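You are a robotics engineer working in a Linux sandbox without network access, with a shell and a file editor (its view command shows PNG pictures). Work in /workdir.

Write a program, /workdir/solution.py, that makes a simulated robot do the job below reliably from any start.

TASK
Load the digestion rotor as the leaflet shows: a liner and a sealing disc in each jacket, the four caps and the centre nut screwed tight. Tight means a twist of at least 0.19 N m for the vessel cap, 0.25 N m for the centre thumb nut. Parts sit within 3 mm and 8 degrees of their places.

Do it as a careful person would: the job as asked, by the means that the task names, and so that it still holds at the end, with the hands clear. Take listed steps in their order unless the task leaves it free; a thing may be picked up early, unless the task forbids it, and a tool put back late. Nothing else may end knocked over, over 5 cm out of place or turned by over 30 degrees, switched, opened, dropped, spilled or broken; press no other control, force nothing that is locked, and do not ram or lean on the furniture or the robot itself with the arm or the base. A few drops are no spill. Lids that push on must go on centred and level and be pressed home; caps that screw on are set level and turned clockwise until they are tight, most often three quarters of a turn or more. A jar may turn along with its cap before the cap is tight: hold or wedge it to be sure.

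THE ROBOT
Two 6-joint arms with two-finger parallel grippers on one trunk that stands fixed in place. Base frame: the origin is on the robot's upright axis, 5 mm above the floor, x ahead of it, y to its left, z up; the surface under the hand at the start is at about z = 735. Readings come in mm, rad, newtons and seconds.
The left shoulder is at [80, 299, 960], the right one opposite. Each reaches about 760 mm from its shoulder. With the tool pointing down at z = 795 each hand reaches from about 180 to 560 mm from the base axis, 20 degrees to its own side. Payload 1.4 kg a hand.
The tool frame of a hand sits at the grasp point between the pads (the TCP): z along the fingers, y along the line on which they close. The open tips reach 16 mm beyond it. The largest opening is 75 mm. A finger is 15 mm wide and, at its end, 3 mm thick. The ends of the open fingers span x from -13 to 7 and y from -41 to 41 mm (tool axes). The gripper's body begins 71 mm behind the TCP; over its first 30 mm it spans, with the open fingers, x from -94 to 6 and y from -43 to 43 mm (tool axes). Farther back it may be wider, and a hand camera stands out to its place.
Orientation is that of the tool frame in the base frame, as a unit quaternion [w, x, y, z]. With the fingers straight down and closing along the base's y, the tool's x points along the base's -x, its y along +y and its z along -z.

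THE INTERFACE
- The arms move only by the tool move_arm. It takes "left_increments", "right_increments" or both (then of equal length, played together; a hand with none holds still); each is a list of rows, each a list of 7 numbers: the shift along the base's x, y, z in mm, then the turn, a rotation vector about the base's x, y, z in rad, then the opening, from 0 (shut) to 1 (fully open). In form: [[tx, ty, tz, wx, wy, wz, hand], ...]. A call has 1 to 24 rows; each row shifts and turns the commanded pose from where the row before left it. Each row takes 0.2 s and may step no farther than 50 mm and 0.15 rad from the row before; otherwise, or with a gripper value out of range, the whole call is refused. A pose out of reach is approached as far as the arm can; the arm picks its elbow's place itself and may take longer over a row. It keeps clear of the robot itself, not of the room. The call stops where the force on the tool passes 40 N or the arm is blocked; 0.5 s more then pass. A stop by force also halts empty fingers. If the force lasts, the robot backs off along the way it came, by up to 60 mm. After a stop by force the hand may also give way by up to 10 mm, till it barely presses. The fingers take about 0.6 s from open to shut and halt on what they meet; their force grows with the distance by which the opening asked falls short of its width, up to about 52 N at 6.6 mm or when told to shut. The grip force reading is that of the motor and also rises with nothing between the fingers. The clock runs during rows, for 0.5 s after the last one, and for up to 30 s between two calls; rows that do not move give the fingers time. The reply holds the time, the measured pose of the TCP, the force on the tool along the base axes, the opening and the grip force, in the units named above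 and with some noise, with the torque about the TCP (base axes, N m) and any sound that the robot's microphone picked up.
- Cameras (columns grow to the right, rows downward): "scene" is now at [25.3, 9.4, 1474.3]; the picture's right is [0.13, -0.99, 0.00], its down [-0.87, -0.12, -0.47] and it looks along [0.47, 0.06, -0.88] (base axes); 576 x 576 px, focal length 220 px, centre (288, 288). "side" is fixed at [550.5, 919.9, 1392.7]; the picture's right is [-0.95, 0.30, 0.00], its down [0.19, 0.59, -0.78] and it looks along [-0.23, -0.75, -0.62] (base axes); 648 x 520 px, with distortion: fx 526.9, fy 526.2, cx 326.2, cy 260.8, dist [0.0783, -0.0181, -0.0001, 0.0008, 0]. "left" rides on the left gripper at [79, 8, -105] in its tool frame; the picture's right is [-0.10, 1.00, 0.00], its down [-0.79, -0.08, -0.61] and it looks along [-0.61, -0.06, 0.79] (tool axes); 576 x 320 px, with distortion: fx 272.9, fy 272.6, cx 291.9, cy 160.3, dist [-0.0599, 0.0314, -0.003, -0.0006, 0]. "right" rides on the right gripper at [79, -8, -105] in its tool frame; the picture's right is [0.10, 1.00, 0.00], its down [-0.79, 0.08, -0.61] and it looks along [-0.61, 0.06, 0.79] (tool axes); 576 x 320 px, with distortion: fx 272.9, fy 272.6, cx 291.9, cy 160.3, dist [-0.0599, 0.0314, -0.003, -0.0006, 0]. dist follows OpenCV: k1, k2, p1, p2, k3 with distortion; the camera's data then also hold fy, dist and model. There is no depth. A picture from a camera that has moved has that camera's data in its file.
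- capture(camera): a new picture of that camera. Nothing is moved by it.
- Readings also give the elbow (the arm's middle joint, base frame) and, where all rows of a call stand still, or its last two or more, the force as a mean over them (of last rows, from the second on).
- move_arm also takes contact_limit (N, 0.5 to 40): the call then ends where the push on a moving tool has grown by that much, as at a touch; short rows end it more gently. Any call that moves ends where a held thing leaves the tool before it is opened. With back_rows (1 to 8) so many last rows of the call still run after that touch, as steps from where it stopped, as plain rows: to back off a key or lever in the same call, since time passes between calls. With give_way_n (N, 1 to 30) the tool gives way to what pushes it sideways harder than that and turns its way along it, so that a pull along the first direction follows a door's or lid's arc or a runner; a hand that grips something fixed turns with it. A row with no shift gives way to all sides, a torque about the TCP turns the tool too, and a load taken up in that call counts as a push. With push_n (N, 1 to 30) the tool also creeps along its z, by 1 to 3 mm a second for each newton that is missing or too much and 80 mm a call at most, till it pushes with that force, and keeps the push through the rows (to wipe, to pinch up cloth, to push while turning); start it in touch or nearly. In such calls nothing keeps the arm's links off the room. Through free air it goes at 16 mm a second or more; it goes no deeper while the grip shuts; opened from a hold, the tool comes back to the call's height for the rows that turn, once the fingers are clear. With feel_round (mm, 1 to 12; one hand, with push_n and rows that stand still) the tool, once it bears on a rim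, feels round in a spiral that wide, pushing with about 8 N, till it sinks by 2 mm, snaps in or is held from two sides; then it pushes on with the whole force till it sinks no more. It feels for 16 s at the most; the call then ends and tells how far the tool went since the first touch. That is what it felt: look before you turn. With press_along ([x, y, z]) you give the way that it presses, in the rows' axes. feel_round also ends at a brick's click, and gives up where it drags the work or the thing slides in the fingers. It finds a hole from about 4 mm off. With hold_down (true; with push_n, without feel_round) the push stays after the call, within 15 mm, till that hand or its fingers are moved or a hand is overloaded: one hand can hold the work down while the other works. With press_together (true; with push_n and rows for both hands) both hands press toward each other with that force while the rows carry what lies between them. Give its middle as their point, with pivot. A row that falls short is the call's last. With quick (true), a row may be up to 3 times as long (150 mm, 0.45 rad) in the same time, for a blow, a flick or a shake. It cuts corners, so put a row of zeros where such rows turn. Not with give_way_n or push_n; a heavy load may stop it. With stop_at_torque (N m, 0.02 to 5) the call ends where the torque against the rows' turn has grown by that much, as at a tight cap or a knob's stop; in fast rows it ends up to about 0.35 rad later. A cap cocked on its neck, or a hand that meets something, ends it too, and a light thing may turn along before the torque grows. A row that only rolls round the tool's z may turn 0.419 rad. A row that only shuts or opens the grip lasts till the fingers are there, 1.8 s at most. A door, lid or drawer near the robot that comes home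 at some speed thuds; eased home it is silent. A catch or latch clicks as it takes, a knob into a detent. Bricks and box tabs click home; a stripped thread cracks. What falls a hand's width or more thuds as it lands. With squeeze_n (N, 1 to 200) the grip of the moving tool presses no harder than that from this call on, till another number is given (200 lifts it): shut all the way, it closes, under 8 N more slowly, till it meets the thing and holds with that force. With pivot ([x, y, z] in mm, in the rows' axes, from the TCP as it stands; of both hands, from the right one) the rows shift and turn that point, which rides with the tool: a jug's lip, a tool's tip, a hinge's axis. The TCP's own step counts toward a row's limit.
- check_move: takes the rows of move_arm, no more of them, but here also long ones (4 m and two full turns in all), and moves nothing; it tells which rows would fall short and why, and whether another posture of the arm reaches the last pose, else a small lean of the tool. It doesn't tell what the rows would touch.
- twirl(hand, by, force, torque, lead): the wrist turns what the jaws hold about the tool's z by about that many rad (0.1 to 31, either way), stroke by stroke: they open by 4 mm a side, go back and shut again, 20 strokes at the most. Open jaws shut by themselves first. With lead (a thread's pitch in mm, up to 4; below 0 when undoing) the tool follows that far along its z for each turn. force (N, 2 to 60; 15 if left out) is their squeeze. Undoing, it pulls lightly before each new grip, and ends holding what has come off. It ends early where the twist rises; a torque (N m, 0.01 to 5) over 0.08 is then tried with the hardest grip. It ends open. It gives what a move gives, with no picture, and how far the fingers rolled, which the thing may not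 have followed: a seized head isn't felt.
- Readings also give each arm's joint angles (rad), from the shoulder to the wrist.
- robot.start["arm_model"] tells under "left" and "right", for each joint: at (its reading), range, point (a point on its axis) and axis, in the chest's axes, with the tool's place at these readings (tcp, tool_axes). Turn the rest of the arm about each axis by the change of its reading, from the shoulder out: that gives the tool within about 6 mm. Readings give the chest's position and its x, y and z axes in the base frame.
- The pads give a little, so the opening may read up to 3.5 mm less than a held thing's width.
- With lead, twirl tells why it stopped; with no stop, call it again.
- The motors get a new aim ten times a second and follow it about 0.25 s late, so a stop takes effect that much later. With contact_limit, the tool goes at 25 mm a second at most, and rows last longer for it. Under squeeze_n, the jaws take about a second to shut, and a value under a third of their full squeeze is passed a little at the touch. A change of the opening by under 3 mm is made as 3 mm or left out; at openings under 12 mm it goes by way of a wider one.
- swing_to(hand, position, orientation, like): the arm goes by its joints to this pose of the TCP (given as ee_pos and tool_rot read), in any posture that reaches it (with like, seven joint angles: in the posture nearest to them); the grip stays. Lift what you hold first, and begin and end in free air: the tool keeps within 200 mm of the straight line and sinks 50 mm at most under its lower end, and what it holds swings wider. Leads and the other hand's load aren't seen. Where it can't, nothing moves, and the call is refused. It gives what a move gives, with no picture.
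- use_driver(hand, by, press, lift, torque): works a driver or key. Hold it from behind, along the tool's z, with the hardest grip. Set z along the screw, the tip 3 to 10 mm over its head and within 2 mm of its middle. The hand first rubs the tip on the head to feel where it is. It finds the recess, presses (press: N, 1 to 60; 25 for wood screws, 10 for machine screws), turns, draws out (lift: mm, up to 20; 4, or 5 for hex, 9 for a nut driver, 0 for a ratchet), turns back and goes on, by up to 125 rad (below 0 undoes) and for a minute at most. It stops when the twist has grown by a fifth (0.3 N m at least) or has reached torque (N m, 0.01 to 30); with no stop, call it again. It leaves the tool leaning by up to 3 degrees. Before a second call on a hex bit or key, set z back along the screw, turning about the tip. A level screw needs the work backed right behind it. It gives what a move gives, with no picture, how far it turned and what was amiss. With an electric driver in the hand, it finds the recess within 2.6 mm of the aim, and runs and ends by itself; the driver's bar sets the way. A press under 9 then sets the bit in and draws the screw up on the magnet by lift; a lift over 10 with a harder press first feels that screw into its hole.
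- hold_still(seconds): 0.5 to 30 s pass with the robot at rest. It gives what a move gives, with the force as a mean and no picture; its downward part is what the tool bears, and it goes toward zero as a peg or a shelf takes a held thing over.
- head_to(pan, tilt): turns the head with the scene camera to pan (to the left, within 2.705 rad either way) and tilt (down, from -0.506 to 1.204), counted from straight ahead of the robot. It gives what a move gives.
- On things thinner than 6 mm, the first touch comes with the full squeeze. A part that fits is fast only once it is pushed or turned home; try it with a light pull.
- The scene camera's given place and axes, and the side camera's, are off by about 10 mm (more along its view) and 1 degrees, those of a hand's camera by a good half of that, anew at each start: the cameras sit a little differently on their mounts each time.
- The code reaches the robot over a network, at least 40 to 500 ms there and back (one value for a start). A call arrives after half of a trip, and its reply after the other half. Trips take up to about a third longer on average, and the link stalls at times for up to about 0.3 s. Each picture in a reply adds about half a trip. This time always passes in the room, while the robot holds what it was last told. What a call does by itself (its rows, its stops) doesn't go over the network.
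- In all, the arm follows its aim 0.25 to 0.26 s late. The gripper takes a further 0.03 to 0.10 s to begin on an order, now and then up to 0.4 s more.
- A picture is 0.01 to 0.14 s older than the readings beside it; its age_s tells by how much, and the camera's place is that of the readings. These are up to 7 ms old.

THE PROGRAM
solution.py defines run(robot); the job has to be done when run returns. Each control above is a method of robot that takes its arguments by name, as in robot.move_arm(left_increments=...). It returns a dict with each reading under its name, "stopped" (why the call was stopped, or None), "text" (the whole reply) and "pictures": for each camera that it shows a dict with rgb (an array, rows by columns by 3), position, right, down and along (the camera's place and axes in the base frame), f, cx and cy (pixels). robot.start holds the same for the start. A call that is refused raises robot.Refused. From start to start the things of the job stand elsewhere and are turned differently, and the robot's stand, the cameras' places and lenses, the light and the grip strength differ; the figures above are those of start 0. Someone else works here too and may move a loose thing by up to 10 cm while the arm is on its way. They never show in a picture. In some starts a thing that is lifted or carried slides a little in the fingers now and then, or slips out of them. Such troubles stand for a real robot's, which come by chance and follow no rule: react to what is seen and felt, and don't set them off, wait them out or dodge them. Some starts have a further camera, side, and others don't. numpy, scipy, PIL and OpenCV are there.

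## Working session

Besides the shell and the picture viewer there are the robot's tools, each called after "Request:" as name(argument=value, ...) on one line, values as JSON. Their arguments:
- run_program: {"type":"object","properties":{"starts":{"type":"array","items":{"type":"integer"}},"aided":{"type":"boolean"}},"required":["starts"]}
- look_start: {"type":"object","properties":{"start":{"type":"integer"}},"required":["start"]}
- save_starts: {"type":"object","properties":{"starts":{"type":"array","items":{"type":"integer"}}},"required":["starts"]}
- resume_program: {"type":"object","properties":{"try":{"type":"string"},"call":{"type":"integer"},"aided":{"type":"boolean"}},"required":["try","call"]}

Start 0 reads:
time_s: 0.0
left_ee_pos: [331.5, 280.4, 1007.7]
left_tool_rot: [0.007, 0.0, 1.0, 0.006]
left_force: [-0.8, 0.0, 0.0]
left_wrist_torque: [-0.03, 0.02, 0.0]
left_finger_gap: 75.0
left_grip_force: 0.0
left_joint angles: [0.068, 0.161, 0.0, 1.538, 1.429, 1.583, 0.068]
left_elbow: [122.0, 296.2, 1221.2]
right_ee_pos: [324.7, -84.5, 962.1]
right_tool_rot: [0.008, -0.002, 1.0, -0.001]
right_force: [0.5, -0.4, 0.0]
right_wrist_torque: [0.02, -0.04, 0.03]
right_finger_gap: 75.0
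right_grip_force: 0.2
right_joint angles: [0.614, 0.394, 0.0, 1.417, 1.318, 1.581, 0.611]
right_elbow: [159.1, -230.2, 1204.1]
chest position: [0.1, 0.2, 959.9]
chest axes: [[1.0, -0.0004, 0.0], [0.0004, 1.0, 0.0], [0.0, 0.0, 1.0]]
head pan, tilt: [0.131, 1.077]
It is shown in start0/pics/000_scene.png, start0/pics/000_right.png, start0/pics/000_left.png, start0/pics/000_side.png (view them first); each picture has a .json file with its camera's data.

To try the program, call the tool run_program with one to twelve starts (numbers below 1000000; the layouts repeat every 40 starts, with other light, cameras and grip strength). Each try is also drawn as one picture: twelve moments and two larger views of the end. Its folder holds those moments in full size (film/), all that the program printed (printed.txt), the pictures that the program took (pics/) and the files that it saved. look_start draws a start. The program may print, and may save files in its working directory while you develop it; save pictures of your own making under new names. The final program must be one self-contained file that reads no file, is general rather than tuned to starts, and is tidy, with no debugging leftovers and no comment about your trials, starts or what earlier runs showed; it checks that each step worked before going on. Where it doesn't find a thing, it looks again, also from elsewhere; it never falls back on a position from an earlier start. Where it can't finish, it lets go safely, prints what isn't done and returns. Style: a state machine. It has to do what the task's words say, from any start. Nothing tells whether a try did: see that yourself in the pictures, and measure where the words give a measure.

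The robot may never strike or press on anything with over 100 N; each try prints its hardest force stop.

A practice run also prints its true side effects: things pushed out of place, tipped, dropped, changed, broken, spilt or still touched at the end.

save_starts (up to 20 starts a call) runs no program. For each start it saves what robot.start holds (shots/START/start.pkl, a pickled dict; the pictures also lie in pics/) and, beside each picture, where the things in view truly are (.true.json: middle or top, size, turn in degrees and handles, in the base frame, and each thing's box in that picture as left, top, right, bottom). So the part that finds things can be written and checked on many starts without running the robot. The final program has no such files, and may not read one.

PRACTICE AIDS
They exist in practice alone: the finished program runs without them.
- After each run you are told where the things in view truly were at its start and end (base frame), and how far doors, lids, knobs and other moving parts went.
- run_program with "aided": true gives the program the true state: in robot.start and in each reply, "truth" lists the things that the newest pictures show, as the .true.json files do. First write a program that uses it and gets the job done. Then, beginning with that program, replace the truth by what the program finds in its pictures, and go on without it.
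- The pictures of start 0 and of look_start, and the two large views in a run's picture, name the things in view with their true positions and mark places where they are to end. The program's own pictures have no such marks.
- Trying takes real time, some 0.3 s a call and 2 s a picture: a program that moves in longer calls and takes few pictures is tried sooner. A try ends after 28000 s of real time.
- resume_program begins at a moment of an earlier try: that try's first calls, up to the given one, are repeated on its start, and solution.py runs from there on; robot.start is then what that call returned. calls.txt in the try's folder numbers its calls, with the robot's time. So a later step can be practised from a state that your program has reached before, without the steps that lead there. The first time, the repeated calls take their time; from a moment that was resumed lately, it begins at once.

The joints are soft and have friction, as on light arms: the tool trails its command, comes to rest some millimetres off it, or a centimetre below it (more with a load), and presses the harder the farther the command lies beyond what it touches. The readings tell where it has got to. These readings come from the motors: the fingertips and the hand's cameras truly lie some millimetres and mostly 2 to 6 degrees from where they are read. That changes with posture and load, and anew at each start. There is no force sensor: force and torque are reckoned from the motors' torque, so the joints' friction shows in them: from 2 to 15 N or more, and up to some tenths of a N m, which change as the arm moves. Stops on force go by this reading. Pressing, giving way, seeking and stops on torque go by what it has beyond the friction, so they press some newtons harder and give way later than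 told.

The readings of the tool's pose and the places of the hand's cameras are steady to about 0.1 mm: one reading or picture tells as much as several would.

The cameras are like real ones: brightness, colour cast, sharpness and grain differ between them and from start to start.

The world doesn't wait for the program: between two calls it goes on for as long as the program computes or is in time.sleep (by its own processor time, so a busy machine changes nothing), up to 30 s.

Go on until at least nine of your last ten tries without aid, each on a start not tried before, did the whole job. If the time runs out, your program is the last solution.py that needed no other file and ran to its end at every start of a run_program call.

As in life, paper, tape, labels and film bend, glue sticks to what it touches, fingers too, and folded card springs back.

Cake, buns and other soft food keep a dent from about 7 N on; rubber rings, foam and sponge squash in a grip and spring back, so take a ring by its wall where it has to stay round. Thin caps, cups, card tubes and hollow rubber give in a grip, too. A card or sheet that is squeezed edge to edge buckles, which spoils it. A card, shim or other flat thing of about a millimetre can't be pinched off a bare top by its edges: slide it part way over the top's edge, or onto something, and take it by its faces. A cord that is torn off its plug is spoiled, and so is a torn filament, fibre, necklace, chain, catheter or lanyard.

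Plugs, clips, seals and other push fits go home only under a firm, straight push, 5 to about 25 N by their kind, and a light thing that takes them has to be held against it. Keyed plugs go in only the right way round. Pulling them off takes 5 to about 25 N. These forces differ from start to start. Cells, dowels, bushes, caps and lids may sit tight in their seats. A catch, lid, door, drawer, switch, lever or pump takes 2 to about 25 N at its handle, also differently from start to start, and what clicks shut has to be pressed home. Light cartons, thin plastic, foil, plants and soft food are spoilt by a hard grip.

```bash
cd /workdir; ls -laR . | head -50; cat start0/pics/*.json; nproc; free -g; python3 -c "import numpy, scipy, cv2, PIL; print(numpy.__version__, scipy.__version__, cv2.__version__, PIL.__version__)"; python3 --version; pip list 2>/dev/null
```

```text
.:
total 16
drwxr-xr-x  4 agent agent 4096 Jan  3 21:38 .
drwxr-xr-x 22 root  root  4096 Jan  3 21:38 ..
drwxr-xr-x  2 agent agent 4096 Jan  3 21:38 pics
drwxr-xr-x  3 agent agent 4096 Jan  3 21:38 start0

./pics:
total 8
drwxr-xr-x 2 agent agent 4096 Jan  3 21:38 .
drwxr-xr-x 4 agent agent 4096 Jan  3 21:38 ..

./start0:
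total 12
drwxr-xr-x 3 agent agent 4096 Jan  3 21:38 .
drwxr-xr-x 4 agent agent 4096 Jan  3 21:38 ..
drwxr-xr-x 2 agent agent 4096 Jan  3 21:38 pics

./start0/pics:
total 1492
drwxr-xr-x 2 agent agent   4096 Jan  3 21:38 .
drwxr-xr-x 3 agent agent   4096 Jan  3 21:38 ..
-rw-r--r-- 1 agent agent    276 Jan  1  1970 000_left.json
-rw-r--r-- 1 agent agent 234551 Jan  1  1970 000_left.png
-rw-r--r-- 1 agent agent    274 Jan  1  1970 000_right.json
-rw-r--r-- 1 agent agent 221142 Jan  1  1970 000_right.png
-rw-r--r-- 1 agent agent    191 Jan  1  1970 000_scene.json
-rw-r--r-- 1 agent agent 478758 Jan  1  1970 000_scene.png
-rw-r--r-- 1 agent agent    275 Jan  1  1970 000_side.json
-rw-r--r-- 1 agent agent 562787 Jan  1  1970 000_side.png
{"position": [250.2, 288.0, 1111.2], "right": [0.0979, 0.9952, 0.0124], "down": [0.7783, -0.0843, 0.6221], "along": [0.6201, -0.0512, -0.7828], "f": 272.9, "cx": 291.9, "cy": 160.3, "fy": 272.6, "dist": [-0.0599, 0.0314, -0.003, -0.0006, 0], "model": "radial", "age_s": 0.039}{"position": [245.1, -92.9, 1064.3], "right": [-0.0999, 0.995, -0.003], "down": [0.7773, 0.0798, 0.6241], "along": [0.6212, 0.0599, -0.7814], "f": 272.9, "cx": 291.9, "cy": 160.3, "fy": 272.6, "dist": [-0.0599, 0.0314, -0.003, -0.0006, 0], "model": "radial", "age_s": 0.034}{"position": [25.3, 9.4, 1474.3], "right": [0.1306, -0.9914, 0.0], "down": [-0.8727, -0.115, -0.4745], "along": [0.4704, 0.062, -0.8803], "f": 219.5, "cx": 288.0, "cy": 288.0, "age_s": 0.051}{"position": [550.5, 919.9, 1392.7], "right": [-0.9541, 0.2994, 0.0], "down": [0.1856, 0.5916, -0.7845], "along": [-0.2349, -0.7486, -0.6201], "f": 526.9, "cx": 326.2, "cy": 260.8, "fy": 526.2, "dist": [0.0783, -0.0181, -0.0001, 0.0008, 0], "model": "radial", "age_s": 0.053}2
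               total        used        free      shared  buff/cache   available
Mem:               3           0           3           0           0           3
Swap:              0           0           0
2.3.5 1.16.1 4.12.0 12.3.0
Python 3.13.15
```

View /workdir/start0/pics/000_scene.png

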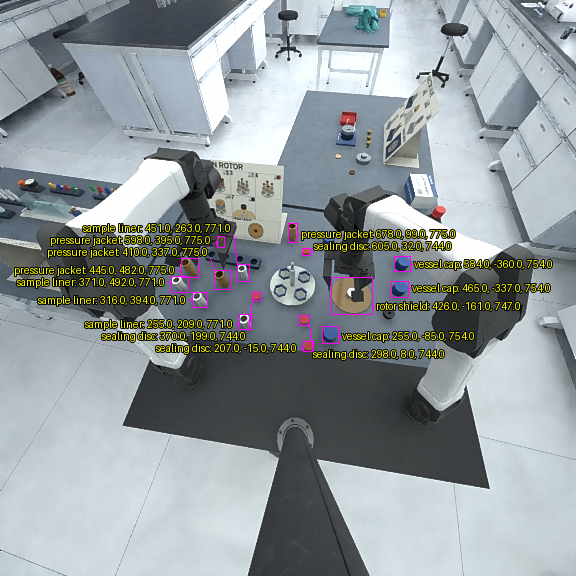

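View /workdir/start0/pics/000_right.png

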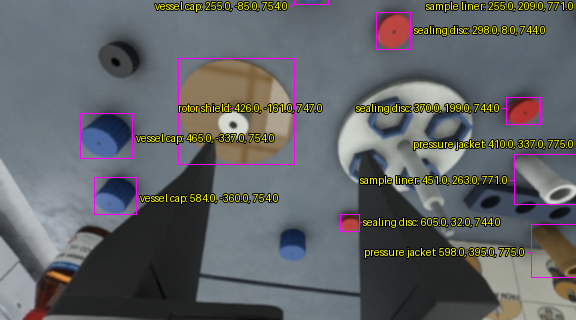

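View /workdir/start0/pics/000_left.png

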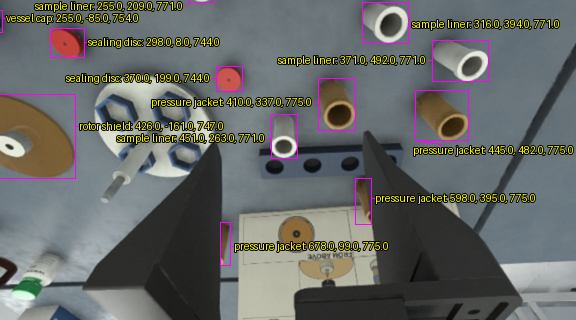

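View /workdir/start0/pics/000_side.png

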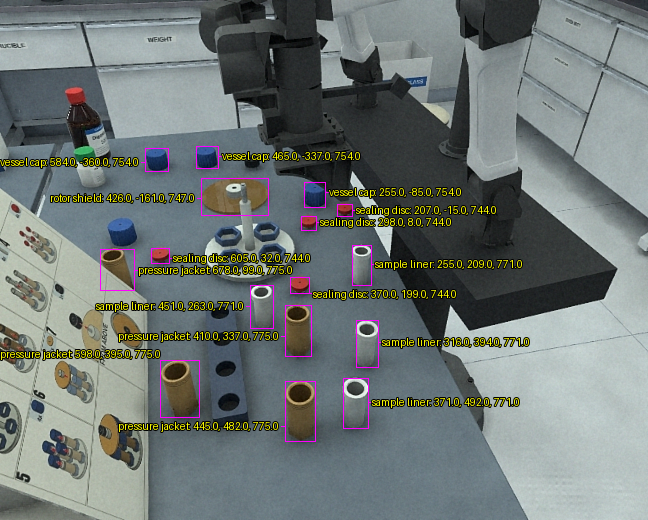

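Request:
save_starts(starts=[0,1,2,3,4,5,6,7,8,9,10,11,12,13,14,15,16,17,18,19])

```text
shots/0: start.pkl, pics/000_scene.true.json, pics/000_right.true.json, pics/000_left.true.json, pics/000_side.true.json
shots/1: start.pkl, pics/000_scene.true.json, pics/000_right.true.json, pics/000_left.true.json, pics/000_side.true.json
shots/2: start.pkl, pics/000_scene.true.json, pics/000_right.true.json, pics/000_left.true.json, pics/000_side.true.json
shots/3: start.pkl, pics/000_scene.true.json, pics/000_right.true.json, pics/000_left.true.json, pics/000_side.true.json
shots/4: start.pkl, pics/000_scene.true.json, pics/000_right.true.json, pics/000_left.true.json, pics/000_side.true.json
shots/5: start.pkl, pics/000_scene.true.json, pics/000_right.true.json, pics/000_left.true.json, pics/000_side.true.json
shots/6: start.pkl, pics/000_scene.true.json, pics/000_right.true.json, pics/000_left.true.json, pics/000_side.true.json
shots/7: start.pkl, pics/000_scene.true.json, pics/000_right.true.json, pics/000_left.true.json, pics/000_side.true.json
shots/8: start.pkl, pics/000_scene.true.json, pics/000_right.true.json, pics/000_left.true.json, pics/000_side.true.json
shots/9: start.pkl, pics/000_scene.true.json, pics/000_right.true.json, pics/000_left.true.json, pics/000_side.true.json
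shots/10: start.pkl, pics/000_scene.true.json, pics/000_right.true.json, pics/000_left.true.json, pics/000_side.true.json
shots/11: start.pkl, pics/000_scene.true.json, pics/000_right.true.json, pics/000_left.true.json, pics/000_side.true.json
shots/12: start.pkl, pics/000_scene.true.json, pics/000_right.true.json, pics/000_left.true.json, pics/000_side.true.json
shots/13: start.pkl, pics/000_scene.true.json, pics/000_right.true.json, pics/000_left.true.json, pics/000_side.true.json
shots/14: start.pkl, pics/000_scene.true.json, pics/000_right.true.json, pics/000_left.true.json, pics/000_side.true.json
shots/15: start.pkl, pics/000_scene.true.json, pics/000_right.true.json, pics/000_left.true.json, pics/000_side.true.json
shots/16: start.pkl, pics/000_scene.true.json, pics/000_right.true.json, pics/000_left.true.json, pics/000_side.true.json
shots/17: start.pkl, pics/000_scene.true.json, pics/000_right.true.json, pics/000_left.true.json, pics/000_side.true.json
shots/18: start.pkl, pics/000_scene.true.json, pics/000_right.true.json, pics/000_left.true.json, pics/000_side.true.json
shots/19: start.pkl, pics/000_scene.true.json, pics/000_right.true.json, pics/000_left.true.json, pics/000_side.true.json
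```

```bash
cd /workdir; ls -R shots/0; for f in shots/0/pics/*.true.json; do echo $f; cat $f; echo; done; python3 -c "
import pickle
d=pickle.load(open('shots/0/start.pkl','rb'))
for k,v in d.items():
    if k=='pictures':
        for c,p in v.items(): print(c,{a:(b if a!='rgb' else b.shape) for a,b in p.items()})
    else: print(k,':',v)
"
```

```text
shots/0:
pics
start.pkl

shots/0/pics:
000_left.json
000_left.png
000_left.true.json
000_right.json
000_right.png
000_right.true.json
000_scene.json
000_scene.png
000_scene.true.json
000_side.json
000_side.png
000_side.true.json
shots/0/pics/000_left.true.json
{"time_s": 0.0, "things": [{"name": "pressure jacket", "centre": [410.0, 337.0, 775.0], "size": [38.0, 40.0, 80.0], "yaw": -40.0, "tilt": 0, "foot_top_z": [735.0, 815.0], "box": [318, 78, 355, 130]}, {"name": "sample liner", "centre": [451.0, 263.0, 771.0], "size": [34.0, 34.0, 72.0], "yaw": -116.0, "tilt": 0, "foot_top_z": [735.0, 807.0], "box": [271, 114, 297, 158]}, {"name": "sealing disc", "centre": [207.0, -15.0, 744.0], "size": [33.0, 33.0, 18.0], "yaw": 150.0, "tilt": 0, "foot_top_z": [735.0, 753.0]}, {"name": "pressure jacket", "centre": [598.0, 395.0, 775.0], "size": [38.0, 40.0, 80.0], "yaw": 15.0, "tilt": 0, "foot_top_z": [735.0, 815.0], "box": [355, 178, 371, 224]}, {"name": "sample liner", "centre": [316.0, 394.0, 771.0], "size": [34.0, 34.0, 72.0], "yaw": -119.0, "tilt": 0, "foot_top_z": [735.0, 807.0], "box": [362, 2, 408, 43]}, {"name": "sealing disc", "centre": [370.0, 199.0, 744.0], "size": [33.0, 33.0, 18.0], "yaw": 57.0, "tilt": 0, "foot_top_z": [735.0, 753.0], "box": [216, 66, 242, 91]}, {"name": "pressure jacket", "centre": [445.0, 482.0, 775.0], "size": [38.0, 40.0, 80.0], "yaw": 100.0, "tilt": 0, "foot_top_z": [735.0, 815.0], "box": [415, 90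, 468, 140]}, {"name": "sample liner", "centre": [371.0, 492.0, 771.0], "size": [34.0, 34.0, 72.0], "yaw": -125.0, "tilt": 0, "foot_top_z": [735.0, 807.0], "box": [432, 40, 488, 81]}, {"name": "sealing disc", "centre": [605.0, 32.0, 744.0], "size": [33.0, 33.0, 18.0], "yaw": 71.0, "tilt": 0, "foot_top_z": [735.0, 753.0]}, {"name": "pressure jacket", "centre": [678.0, 99.0, 775.0], "size": [38.0, 40.0, 80.0], "yaw": -111.0, "tilt": 0, "foot_top_z": [735.0, 815.0], "box": [220, 222, 230, 265]}, {"name": "sample liner", "centre": [255.0, 209.0, 771.0], "size": [34.0, 34.0, 72.0], "yaw": 98.0, "tilt": 0, "foot_top_z": [735.0, 807.0], "box": [189, -4, 214, 2]}, {"name": "sealing disc", "centre": [298.0, 8.0, 744.0], "size": [33.0, 33.0, 18.0], "yaw": -138.0, "tilt": 0, "foot_top_z": [735.0, 753.0], "box": [50, 28, 84, 57]}, {"name": "rotor shield", "centre": [426.0, -161.0, 747.0], "size": [152.0, 152.0, 24.0], "yaw": -88.0, "tilt": 0, "foot_top_z": [735.0, 759.0], "box": [-2, 94, 75, 178]}, {"name": "vessel cap", "centre": [255.0, -85.0, 754.0], "size": [49.0, 49.0, 38.0], "yaw": -103.0, "tilt": 0, "foot_top_z": [735.0, 773.0], "box": [-4, 10, 2, 32]}, {"name": "vessel cap", "centre": [465.0, -337.0, 754.0], "size": [49.0, 49.0, 38.0], "yaw": 78.0, "tilt": 0, "foot_top_z": [735.0, 773.0]}, {"name": "vessel cap", "centre": [584.0, -360.0, 754.0], "size": [49.0, 49.0, 38.0], "yaw": -101.0, "tilt": 0, "foot_top_z": [735.0, 773.0]}]}
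shots/0/pics/000_right.true.json
{"time_s": 0.0, "things": [{"name": "pressure jacket", "centre": [410.0, 337.0, 775.0], "size": [38.0, 40.0, 80.0], "yaw": -40.0, "tilt": 0, "foot_top_z": [735.0, 815.0], "box": [577, 140, 584, 156]}, {"name": "sample liner", "centre": [451.0, 263.0, 771.0], "size": [34.0, 34.0, 72.0], "yaw": -116.0, "tilt": 0, "foot_top_z": [735.0, 807.0], "box": [514, 154, 578, 204]}, {"name": "sealing disc", "centre": [207.0, -15.0, 744.0], "size": [33.0, 33.0, 18.0], "yaw": 150.0, "tilt": 0, "foot_top_z": [735.0, 753.0]}, {"name": "pressure jacket", "centre": [598.0, 395.0, 775.0], "size": [38.0, 40.0, 80.0], "yaw": 15.0, "tilt": 0, "foot_top_z": [735.0, 815.0], "box": [531, 224, 584, 277]}, {"name": "sample liner", "centre": [316.0, 394.0, 771.0], "size": [34.0, 34.0, 72.0], "yaw": -119.0, "tilt": 0, "foot_top_z": [735.0, 807.0]}, {"name": "sealing disc", "centre": [370.0, 199.0, 744.0], "size": [33.0, 33.0, 18.0], "yaw": 57.0, "tilt": 0, "foot_top_z": [735.0, 753.0], "box": [506, 97, 540, 124]}, {"name": "pressure jacket", "centre": [445.0, 482.0, 775.0], "size": [38.0, 40.0, 80.0], "yaw": 100.0, "tilt": 0, "foot_top_z": [735.0, 815.0]}, {"name": "sample liner", "centre": [371.0, 492.0, 771.0], "size": [34.0, 34.0, 72.0], "yaw": -125.0, "tilt": 0, "foot_top_z": [735.0, 807.0]}, {"name": "sealing disc", "centre": [605.0, 32.0, 744.0], "size": [33.0, 33.0, 18.0], "yaw": 71.0, "tilt": 0, "foot_top_z": [735.0, 753.0], "box": [340, 214, 359, 231]}, {"name": "pressure jacket", "centre": [678.0, 99.0, 775.0], "size": [38.0, 40.0, 80.0], "yaw": -111.0, "tilt": 0, "foot_top_z": [735.0, 815.0]}, {"name": "sample liner", "centre": [255.0, 209.0, 771.0], "size": [34.0, 34.0, 72.0], "yaw": 98.0, "tilt": 0, "foot_top_z": [735.0, 807.0], "box": [578, -2, 587, 20]},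 {"name": "sealing disc", "centre": [298.0, 8.0, 744.0], "size": [33.0, 33.0, 18.0], "yaw": -138.0, "tilt": 0, "foot_top_z": [735.0, 753.0], "box": [376, 12, 410, 49]}, {"name": "rotor shield", "centre": [426.0, -161.0, 747.0], "size": [152.0, 152.0, 24.0], "yaw": -88.0, "tilt": 0, "foot_top_z": [735.0, 759.0], "box": [178, 58, 294, 164]}, {"name": "vessel cap", "centre": [255.0, -85.0, 754.0], "size": [49.0, 49.0, 38.0], "yaw": -103.0, "tilt": 0, "foot_top_z": [735.0, 773.0], "box": [294, -4, 328, 4]}, {"name": "vessel cap", "centre": [465.0, -337.0, 754.0], "size": [49.0, 49.0, 38.0], "yaw": 78.0, "tilt": 0, "foot_top_z": [735.0, 773.0], "box": [80, 113, 132, 158]}, {"name": "vessel cap", "centre": [584.0, -360.0, 754.0], "size": [49.0, 49.0, 38.0], "yaw": -101.0, "tilt": 0, "foot_top_z": [735.0, 773.0], "box": [94, 177, 136, 214]}]}
shots/0/pics/000_scene.true.json
{"time_s": 0.0, "things": [{"name": "pressure jacket", "centre": [410.0, 337.0, 775.0], "size": [38.0, 40.0, 80.0], "yaw": -40.0, "tilt": 0, "foot_top_z": [735.0, 815.0], "box": [214, 270, 230, 289]}, {"name": "sample liner", "centre": [451.0, 263.0, 771.0], "size": [34.0, 34.0, 72.0], "yaw": -116.0, "tilt": 0, "foot_top_z": [735.0, 807.0], "box": [237, 264, 249, 281]}, {"name": "sealing disc", "centre": [207.0, -15.0, 744.0], "size": [33.0, 33.0, 18.0], "yaw": 150.0, "tilt": 0, "foot_top_z": [735.0, 753.0], "box": [303, 341, 313, 351]}, {"name": "pressure jacket", "centre": [598.0, 395.0, 775.0], "size": [38.0, 40.0, 80.0], "yaw": 15.0, "tilt": 0, "foot_top_z": [735.0, 815.0], "box": [217, 236, 224, 247]}, {"name": "sample liner", "centre": [316.0, 394.0, 771.0], "size": [34.0, 34.0, 72.0], "yaw": -119.0, "tilt": 0, "foot_top_z": [735.0, 807.0], "box": [192, 292, 207, 307]}, {"name": "sealing disc", "centre":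 [370.0, 199.0, 744.0], "size": [33.0, 33.0, 18.0], "yaw": 57.0, "tilt": 0, "foot_top_z": [735.0, 753.0], "box": [252, 292, 260, 300]}, {"name": "pressure jacket", "centre": [445.0, 482.0, 775.0], "size": [38.0, 40.0, 80.0], "yaw": 100.0, "tilt": 0, "foot_top_z": [735.0, 815.0], "box": [181, 258, 198, 277]}, {"name": "sample liner", "centre": [371.0, 492.0, 771.0], "size": [34.0, 34.0, 72.0], "yaw": -125.0, "tilt": 0, "foot_top_z": [735.0, 807.0], "box": [171, 276, 188, 292]}, {"name": "sealing disc", "centre": [605.0, 32.0, 744.0], "size": [33.0, 33.0, 18.0], "yaw": 71.0, "tilt": 0, "foot_top_z": [735.0, 753.0], "box": [302, 248, 310, 255]}, {"name": "pressure jacket", "centre": [678.0, 99.0, 775.0], "size": [38.0, 40.0, 80.0], "yaw": -111.0, "tilt": 0, "foot_top_z": [735.0, 815.0], "box": [288, 223, 297, 242]}, {"name": "sample liner", "centre": [255.0, 209.0, 771.0], "size": [34.0, 34.0, 72.0], "yaw": 98.0, "tilt": 0, "foot_top_z": [735.0, 807.0], "box": [239, 314, 251, 329]}, {"name": "sealing disc", "centre": [298.0, 8.0, 744.0], "size": [33.0, 33.0, 18.0], "yaw": -138.0, "tilt": 0, "foot_top_z": [735.0, 753.0], "box": [299, 315, 309, 325]}, {"name": "rotor shield", "centre": [426.0, -161.0, 747.0], "size": [152.0, 152.0, 24.0], "yaw": -88.0, "tilt": 0, "foot_top_z": [735.0, 759.0], "box": [331, 277, 372, 314]}, {"name": "vessel cap", "centre": [255.0, -85.0, 754.0], "size": [49.0, 49.0, 38.0], "yaw": -103.0, "tilt": 0, "foot_top_z": [735.0, 773.0], "box": [322, 326, 338, 343]}, {"name": "vessel cap", "centre": [465.0, -337.0, 754.0], "size": [49.0, 49.0, 38.0], "yaw": 78.0, "tilt": 0, "foot_top_z": [735.0, 773.0], "box": [391, 281, 408, 297]}, {"name": "vessel cap", "centre": [584.0, -360.0, 754.0], "size": [49.0, 49.0, 38.0], "yaw": -101.0, "tilt": 0, "foot_top_z":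 [735.0, 773.0], "box": [394, 256, 410, 271]}]}
shots/0/pics/000_side.true.json
{"time_s": 0.0, "things": [{"name": "pressure jacket", "centre": [410.0, 337.0, 775.0], "size": [38.0, 40.0, 80.0], "yaw": -40.0, "tilt": 0, "foot_top_z": [735.0, 815.0], "box": [285, 305, 311, 356]}, {"name": "sample liner", "centre": [451.0, 263.0, 771.0], "size": [34.0, 34.0, 72.0], "yaw": -116.0, "tilt": 0, "foot_top_z": [735.0, 807.0], "box": [250, 285, 273, 328]}, {"name": "sealing disc", "centre": [207.0, -15.0, 744.0], "size": [33.0, 33.0, 18.0], "yaw": 150.0, "tilt": 0, "foot_top_z": [735.0, 753.0], "box": [337, 204, 352, 216]}, {"name": "pressure jacket", "centre": [598.0, 395.0, 775.0], "size": [38.0, 40.0, 80.0], "yaw": 15.0, "tilt": 0, "foot_top_z": [735.0, 815.0], "box": [160, 360, 199, 417]}, {"name": "sample liner", "centre": [316.0, 394.0, 771.0], "size": [34.0, 34.0, 72.0], "yaw": -119.0, "tilt": 0, "foot_top_z": [735.0, 807.0], "box": [356, 320, 378, 367]}, {"name": "sealing disc", "centre": [370.0, 199.0, 744.0], "size": [33.0, 33.0, 18.0], "yaw": 57.0, "tilt": 0, "foot_top_z": [735.0, 753.0], "box": [290, 277, 309, 293]}, {"name": "pressure jacket", "centre": [445.0, 482.0, 775.0], "size": [38.0, 40.0, 80.0], "yaw": 100.0, "tilt": 0, "foot_top_z": [735.0, 815.0], "box": [285, 381, 315, 441]}, {"name": "sample liner", "centre": [371.0, 492.0, 771.0], "size": [34.0, 34.0, 72.0], "yaw": -125.0, "tilt": 0, "foot_top_z": [735.0, 807.0], "box": [343, 378, 368, 428]}, {"name": "sealing disc", "centre": [605.0, 32.0, 744.0], "size": [33.0, 33.0, 18.0], "yaw": 71.0, "tilt": 0, "foot_top_z": [735.0, 753.0], "box": [151, 248, 169, 263]}, {"name": "pressure jacket", "centre": [678.0, 99.0, 775.0], "size": [38.0, 40.0, 80.0], "yaw": -111.0, "tilt": 0, "foot_top_z": [735.0, 815.0], "box":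 [100, 249, 134, 290]}, {"name": "sample liner", "centre": [255.0, 209.0, 771.0], "size": [34.0, 34.0, 72.0], "yaw": 98.0, "tilt": 0, "foot_top_z": [735.0, 807.0], "box": [352, 245, 371, 285]}, {"name": "sealing disc", "centre": [298.0, 8.0, 744.0], "size": [33.0, 33.0, 18.0], "yaw": -138.0, "tilt": 0, "foot_top_z": [735.0, 753.0], "box": [301, 216, 316, 230]}, {"name": "rotor shield", "centre": [426.0, -161.0, 747.0], "size": [152.0, 152.0, 24.0], "yaw": -88.0, "tilt": 0, "foot_top_z": [735.0, 759.0], "box": [201, 178, 268, 215]}, {"name": "vessel cap", "centre": [255.0, -85.0, 754.0], "size": [49.0, 49.0, 38.0], "yaw": -103.0, "tilt": 0, "foot_top_z": [735.0, 773.0], "box": [304, 182, 325, 207]}, {"name": "vessel cap", "centre": [465.0, -337.0, 754.0], "size": [49.0, 49.0, 38.0], "yaw": 78.0, "tilt": 0, "foot_top_z": [735.0, 773.0], "box": [196, 146, 218, 168]}, {"name": "vessel cap", "centre": [584.0, -360.0, 754.0], "size": [49.0, 49.0, 38.0], "yaw": -101.0, "tilt": 0, "foot_top_z": [735.0, 773.0], "box": [145, 148, 168, 171]}]}
stopped : None
text : time_s: 0.0
left_ee_pos: [331.5, 280.4, 1007.7]
left_tool_rot: [0.007, 0.0, 1.0, 0.006]
left_force: [-0.8, 0.0, 0.0]
left_wrist_torque: [-0.03, 0.02, 0.0]
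left_finger_gap: 75.0
left_grip_force: 0.0
left_joint angles: [0.068, 0.161, 0.0, 1.538, 1.429, 1.583, 0.068]
left_elbow: [122.0, 296.2, 1221.2]
right_ee_pos: [324.7, -84.5, 962.1]
right_tool_rot: [0.008, -0.002, 1.0, -0.001]
right_force: [0.5, -0.4, 0.0]
right_wrist_torque: [0.02, -0.04, 0.03]
right_finger_gap: 75.0
right_grip_force: 0.2
right_joint angles: [0.614, 0.394, 0.0, 1.417, 1.318, 1.581, 0.611]
right_elbow: [159.1, -230.2, 1204.1]
chest position: [0.1, 0.2, 959.9]
chest axes: [[1.0, -0.0004, 0.0], [0.0004, 1.0, 0.0], [0.0, 0.0, 1.0]]
head pan, tilt: [0.131, 1.077]
time_s : 0.0
left_ee_pos : [331.5, 280.4, 1007.7]
left_tool_rot : [0.007, 0.0, 1.0, 0.006]
left_force : [-0.8, 0.0, 0.0]
left_wrist_torque : [-0.03, 0.02, 0.0]
left_finger_gap : 75.0
left_grip_force : 0.0
left_joint angles : [0.068, 0.161, 0.0, 1.538, 1.429, 1.583, 0.068]
left_elbow : [122.0, 296.2, 1221.2]
right_ee_pos : [324.7, -84.5, 962.1]
right_tool_rot : [0.008, -0.002, 1.0, -0.001]
right_force : [0.5, -0.4, 0.0]
right_wrist_torque : [0.02, -0.04, 0.03]
right_finger_gap : 75.0
right_grip_force : 0.2
right_joint angles : [0.614, 0.394, 0.0, 1.417, 1.318, 1.581, 0.611]
right_elbow : [159.1, -230.2, 1204.1]
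chest position : [0.1, 0.2, 959.9]
chest axes : [[1.0, -0.0004, 0.0], [0.0004, 1.0, 0.0], [0.0, 0.0, 1.0]]
head pan, tilt : [0.131, 1.077]
scene {'position': array([  25.3,    9.4, 1474.3]), 'right': array([ 0.1306, -0.9914,  0.    ]), 'down': array([-0.8727, -0.115 , -0.4745]), 'along': array([ 0.4704,  0.062 , -0.8803]), 'f': 219.5, 'cx': 288.0, 'cy': 288.0, 'age_s': 0.051, 'rgb': (576, 576, 3)}
right {'position': array([ 245.1,  -92.9, 1064.3]), 'right': array([-0.0999,  0.995 , -0.003 ]), 'down': array([0.7773, 0.0798, 0.6241]), 'along': array([ 0.6212,  0.0599, -0.7814]), 'f': 272.9, 'cx': 291.9, 'cy': 160.3, 'fy': 272.6, 'dist': array([-0.0599,  0.0314, -0.003 , -0.0006,  0.    ]), 'model': 'radial', 'age_s': 0.034, 'rgb': (320, 576, 3)}
left {'position': array([ 250.2,  288. , 1111.2]), 'right': array([0.0979, 0.9952, 0.0124]), 'down': array([ 0.7783, -0.0843,  0.6221]), 'along': array([ 0.6201, -0.0512, -0.7828]), 'f': 272.9, 'cx': 291.9, 'cy': 160.3, 'fy': 272.6, 'dist': array([-0.0599,  0.0314, -0.003 , -0.0006,  0.    ]), 'model': 'radial', 'age_s': 0.039, 'rgb': (320, 576, 3)}
side {'position': array([ 550.5,  919.9, 1392.7]), 'right': array([-0.9541,  0.2994,  0.    ]), 'down': array([ 0.1856,  0.5916, -0.7845]), 'along': array([-0.2349, -0.7486, -0.6201]), 'f': 526.9, 'cx': 326.2, 'cy': 260.8, 'fy': 526.2, 'dist': array([ 0.0783, -0.0181, -0.0001,  0.0008,  0.    ]), 'model': 'radial', 'age_s': 0.053, 'rgb': (520, 648, 3)}
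arm_model : {'left': {'at': [0.06772, 0.16109, 0.0, 1.53833, 1.4296, 1.58319, 0.06807], 'range': [[-2.58309, 3.01942], [-1.53589, 2.05949], [0.0, 0.0], [0.03491, 3.05433], [-1.53589, 1.53589], [0.03491, 3.10669], [-2.05949, 2.05949]], 'point': [[60.0, 300.0, -40.9], [80.0, 298.6, 0.0], [80.0, 298.6, 0.0], [122.2, 295.8, 260.6], [372.3, 278.8, 288.7], [412.6, 276.1, 215.2], [373.7, 279.2, 179.4]], 'axis': [[0.0, 0.0, -1.0], [0.0677, 0.9977, 0.0], [0.0, 0.0, 0.0], [0.0677, 0.9977, 0.0], [0.0677, 0.9977, 0.0], [0.9976, -0.0677, 0.0126], [-0.0134, -0.0115, 0.9998]], 'slides': [False, False, False, False, False, False, False], 'tcp': [331.4, 280.6, 47.8], 'tool_axes': [[-0.9999, -0.0003, -0.0134], [-0.0004, 0.9999, 0.0115], [0.0134, 0.0115, -0.9998]]}, 'right': {'at': [0.61366, 0.39497, 0.0, 1.41808, 1.31703, 1.58057, 0.61069], 'range': [[-2.58309, 3.01942], [-1.53589, 2.05949], [0.0, 0.0], [0.03491, 3.05433], [-1.53589, 1.53589], [0.03491, 3.10669], [-2.05949, 2.05949]], 'point': [[60.0, -300.0, -40.9], [76.3, -288.5, 0.0], [76.3, -288.5, 0.0], [159.4, -230.0, 243.7], [365.6, -84.7, 243.2], [398.6, -61.5, 169.6], [366.8, -84.3, 133.9]], 'axis': [[0.0, 0.0, 1.0], [-0.5759, 0.8175, 0.0], [0.0, 0.0, 0.0], [-0.5759, 0.8175, 0.0], [-0.5759, 0.8175, 0.0], [-0.8175, -0.5759, -0.0115], [0.0151, -0.0014, -0.9999]], 'slides': [False, False, False, False, False, False, False], 'tcp': [324.8, -84.6, 2.2], 'tool_axes': [[-0.9999, -0.003, -0.0151], [-0.003, 1.0, -0.0015], [0.0151, -0.0014, -0.9999]]}}
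```

Request:
save_starts(starts=[20,21,22,23,24,25,26,27,28,29,30,31,32,33,34,35,36,37,38,39])

```text
shots/20: start.pkl, pics/000_scene.true.json, pics/000_right.true.json, pics/000_left.true.json, pics/000_side.true.json
shots/21: start.pkl, pics/000_scene.true.json, pics/000_right.true.json, pics/000_left.true.json, pics/000_side.true.json
shots/22: start.pkl, pics/000_scene.true.json, pics/000_right.true.json, pics/000_left.true.json, pics/000_side.true.json
shots/23: start.pkl, pics/000_scene.true.json, pics/000_right.true.json, pics/000_left.true.json, pics/000_side.true.json
shots/24: start.pkl, pics/000_scene.true.json, pics/000_right.true.json, pics/000_left.true.json, pics/000_side.true.json
shots/25: start.pkl, pics/000_scene.true.json, pics/000_right.true.json, pics/000_left.true.json, pics/000_side.true.json
shots/26: start.pkl, pics/000_scene.true.json, pics/000_right.true.json, pics/000_left.true.json, pics/000_side.true.json
shots/27: start.pkl, pics/000_scene.true.json, pics/000_right.true.json, pics/000_left.true.json, pics/000_side.true.json
shots/28: start.pkl, pics/000_scene.true.json, pics/000_right.true.json, pics/000_left.true.json, pics/000_side.true.json
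shots/29: start.pkl, pics/000_scene.true.json, pics/000_right.true.json, pics/000_left.true.json, pics/000_side.true.json
shots/30: start.pkl, pics/000_scene.true.json, pics/000_right.true.json, pics/000_left.true.json, pics/000_side.true.json
shots/31: start.pkl, pics/000_scene.true.json, pics/000_right.true.json, pics/000_left.true.json, pics/000_side.true.json
shots/32: start.pkl, pics/000_scene.true.json, pics/000_right.true.json, pics/000_left.true.json, pics/000_side.true.json
shots/33: start.pkl, pics/000_scene.true.json, pics/000_right.true.json, pics/000_left.true.json, pics/000_side.true.json
shots/34: start.pkl, pics/000_scene.true.json, pics/000_right.true.json, pics/000_left.true.json, pics/000_side.true.json
shots/35: start.pkl, pics/000_scene.true.json, pics/000_right.true.json, pics/000_left.true.json, pics/000_side.true.json
shots/36: start.pkl, pics/000_scene.true.json, pics/000_right.true.json, pics/000_left.true.json, pics/000_side.true.json
shots/37: start.pkl, pics/000_scene.true.json, pics/000_right.true.json, pics/000_left.true.json, pics/000_side.true.json
shots/38: start.pkl, pics/000_scene.true.json, pics/000_right.true.json, pics/000_left.true.json, pics/000_side.true.json
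shots/39: start.pkl, pics/000_scene.true.json, pics/000_right.true.json, pics/000_left.true.json, pics/000_side.true.json
```

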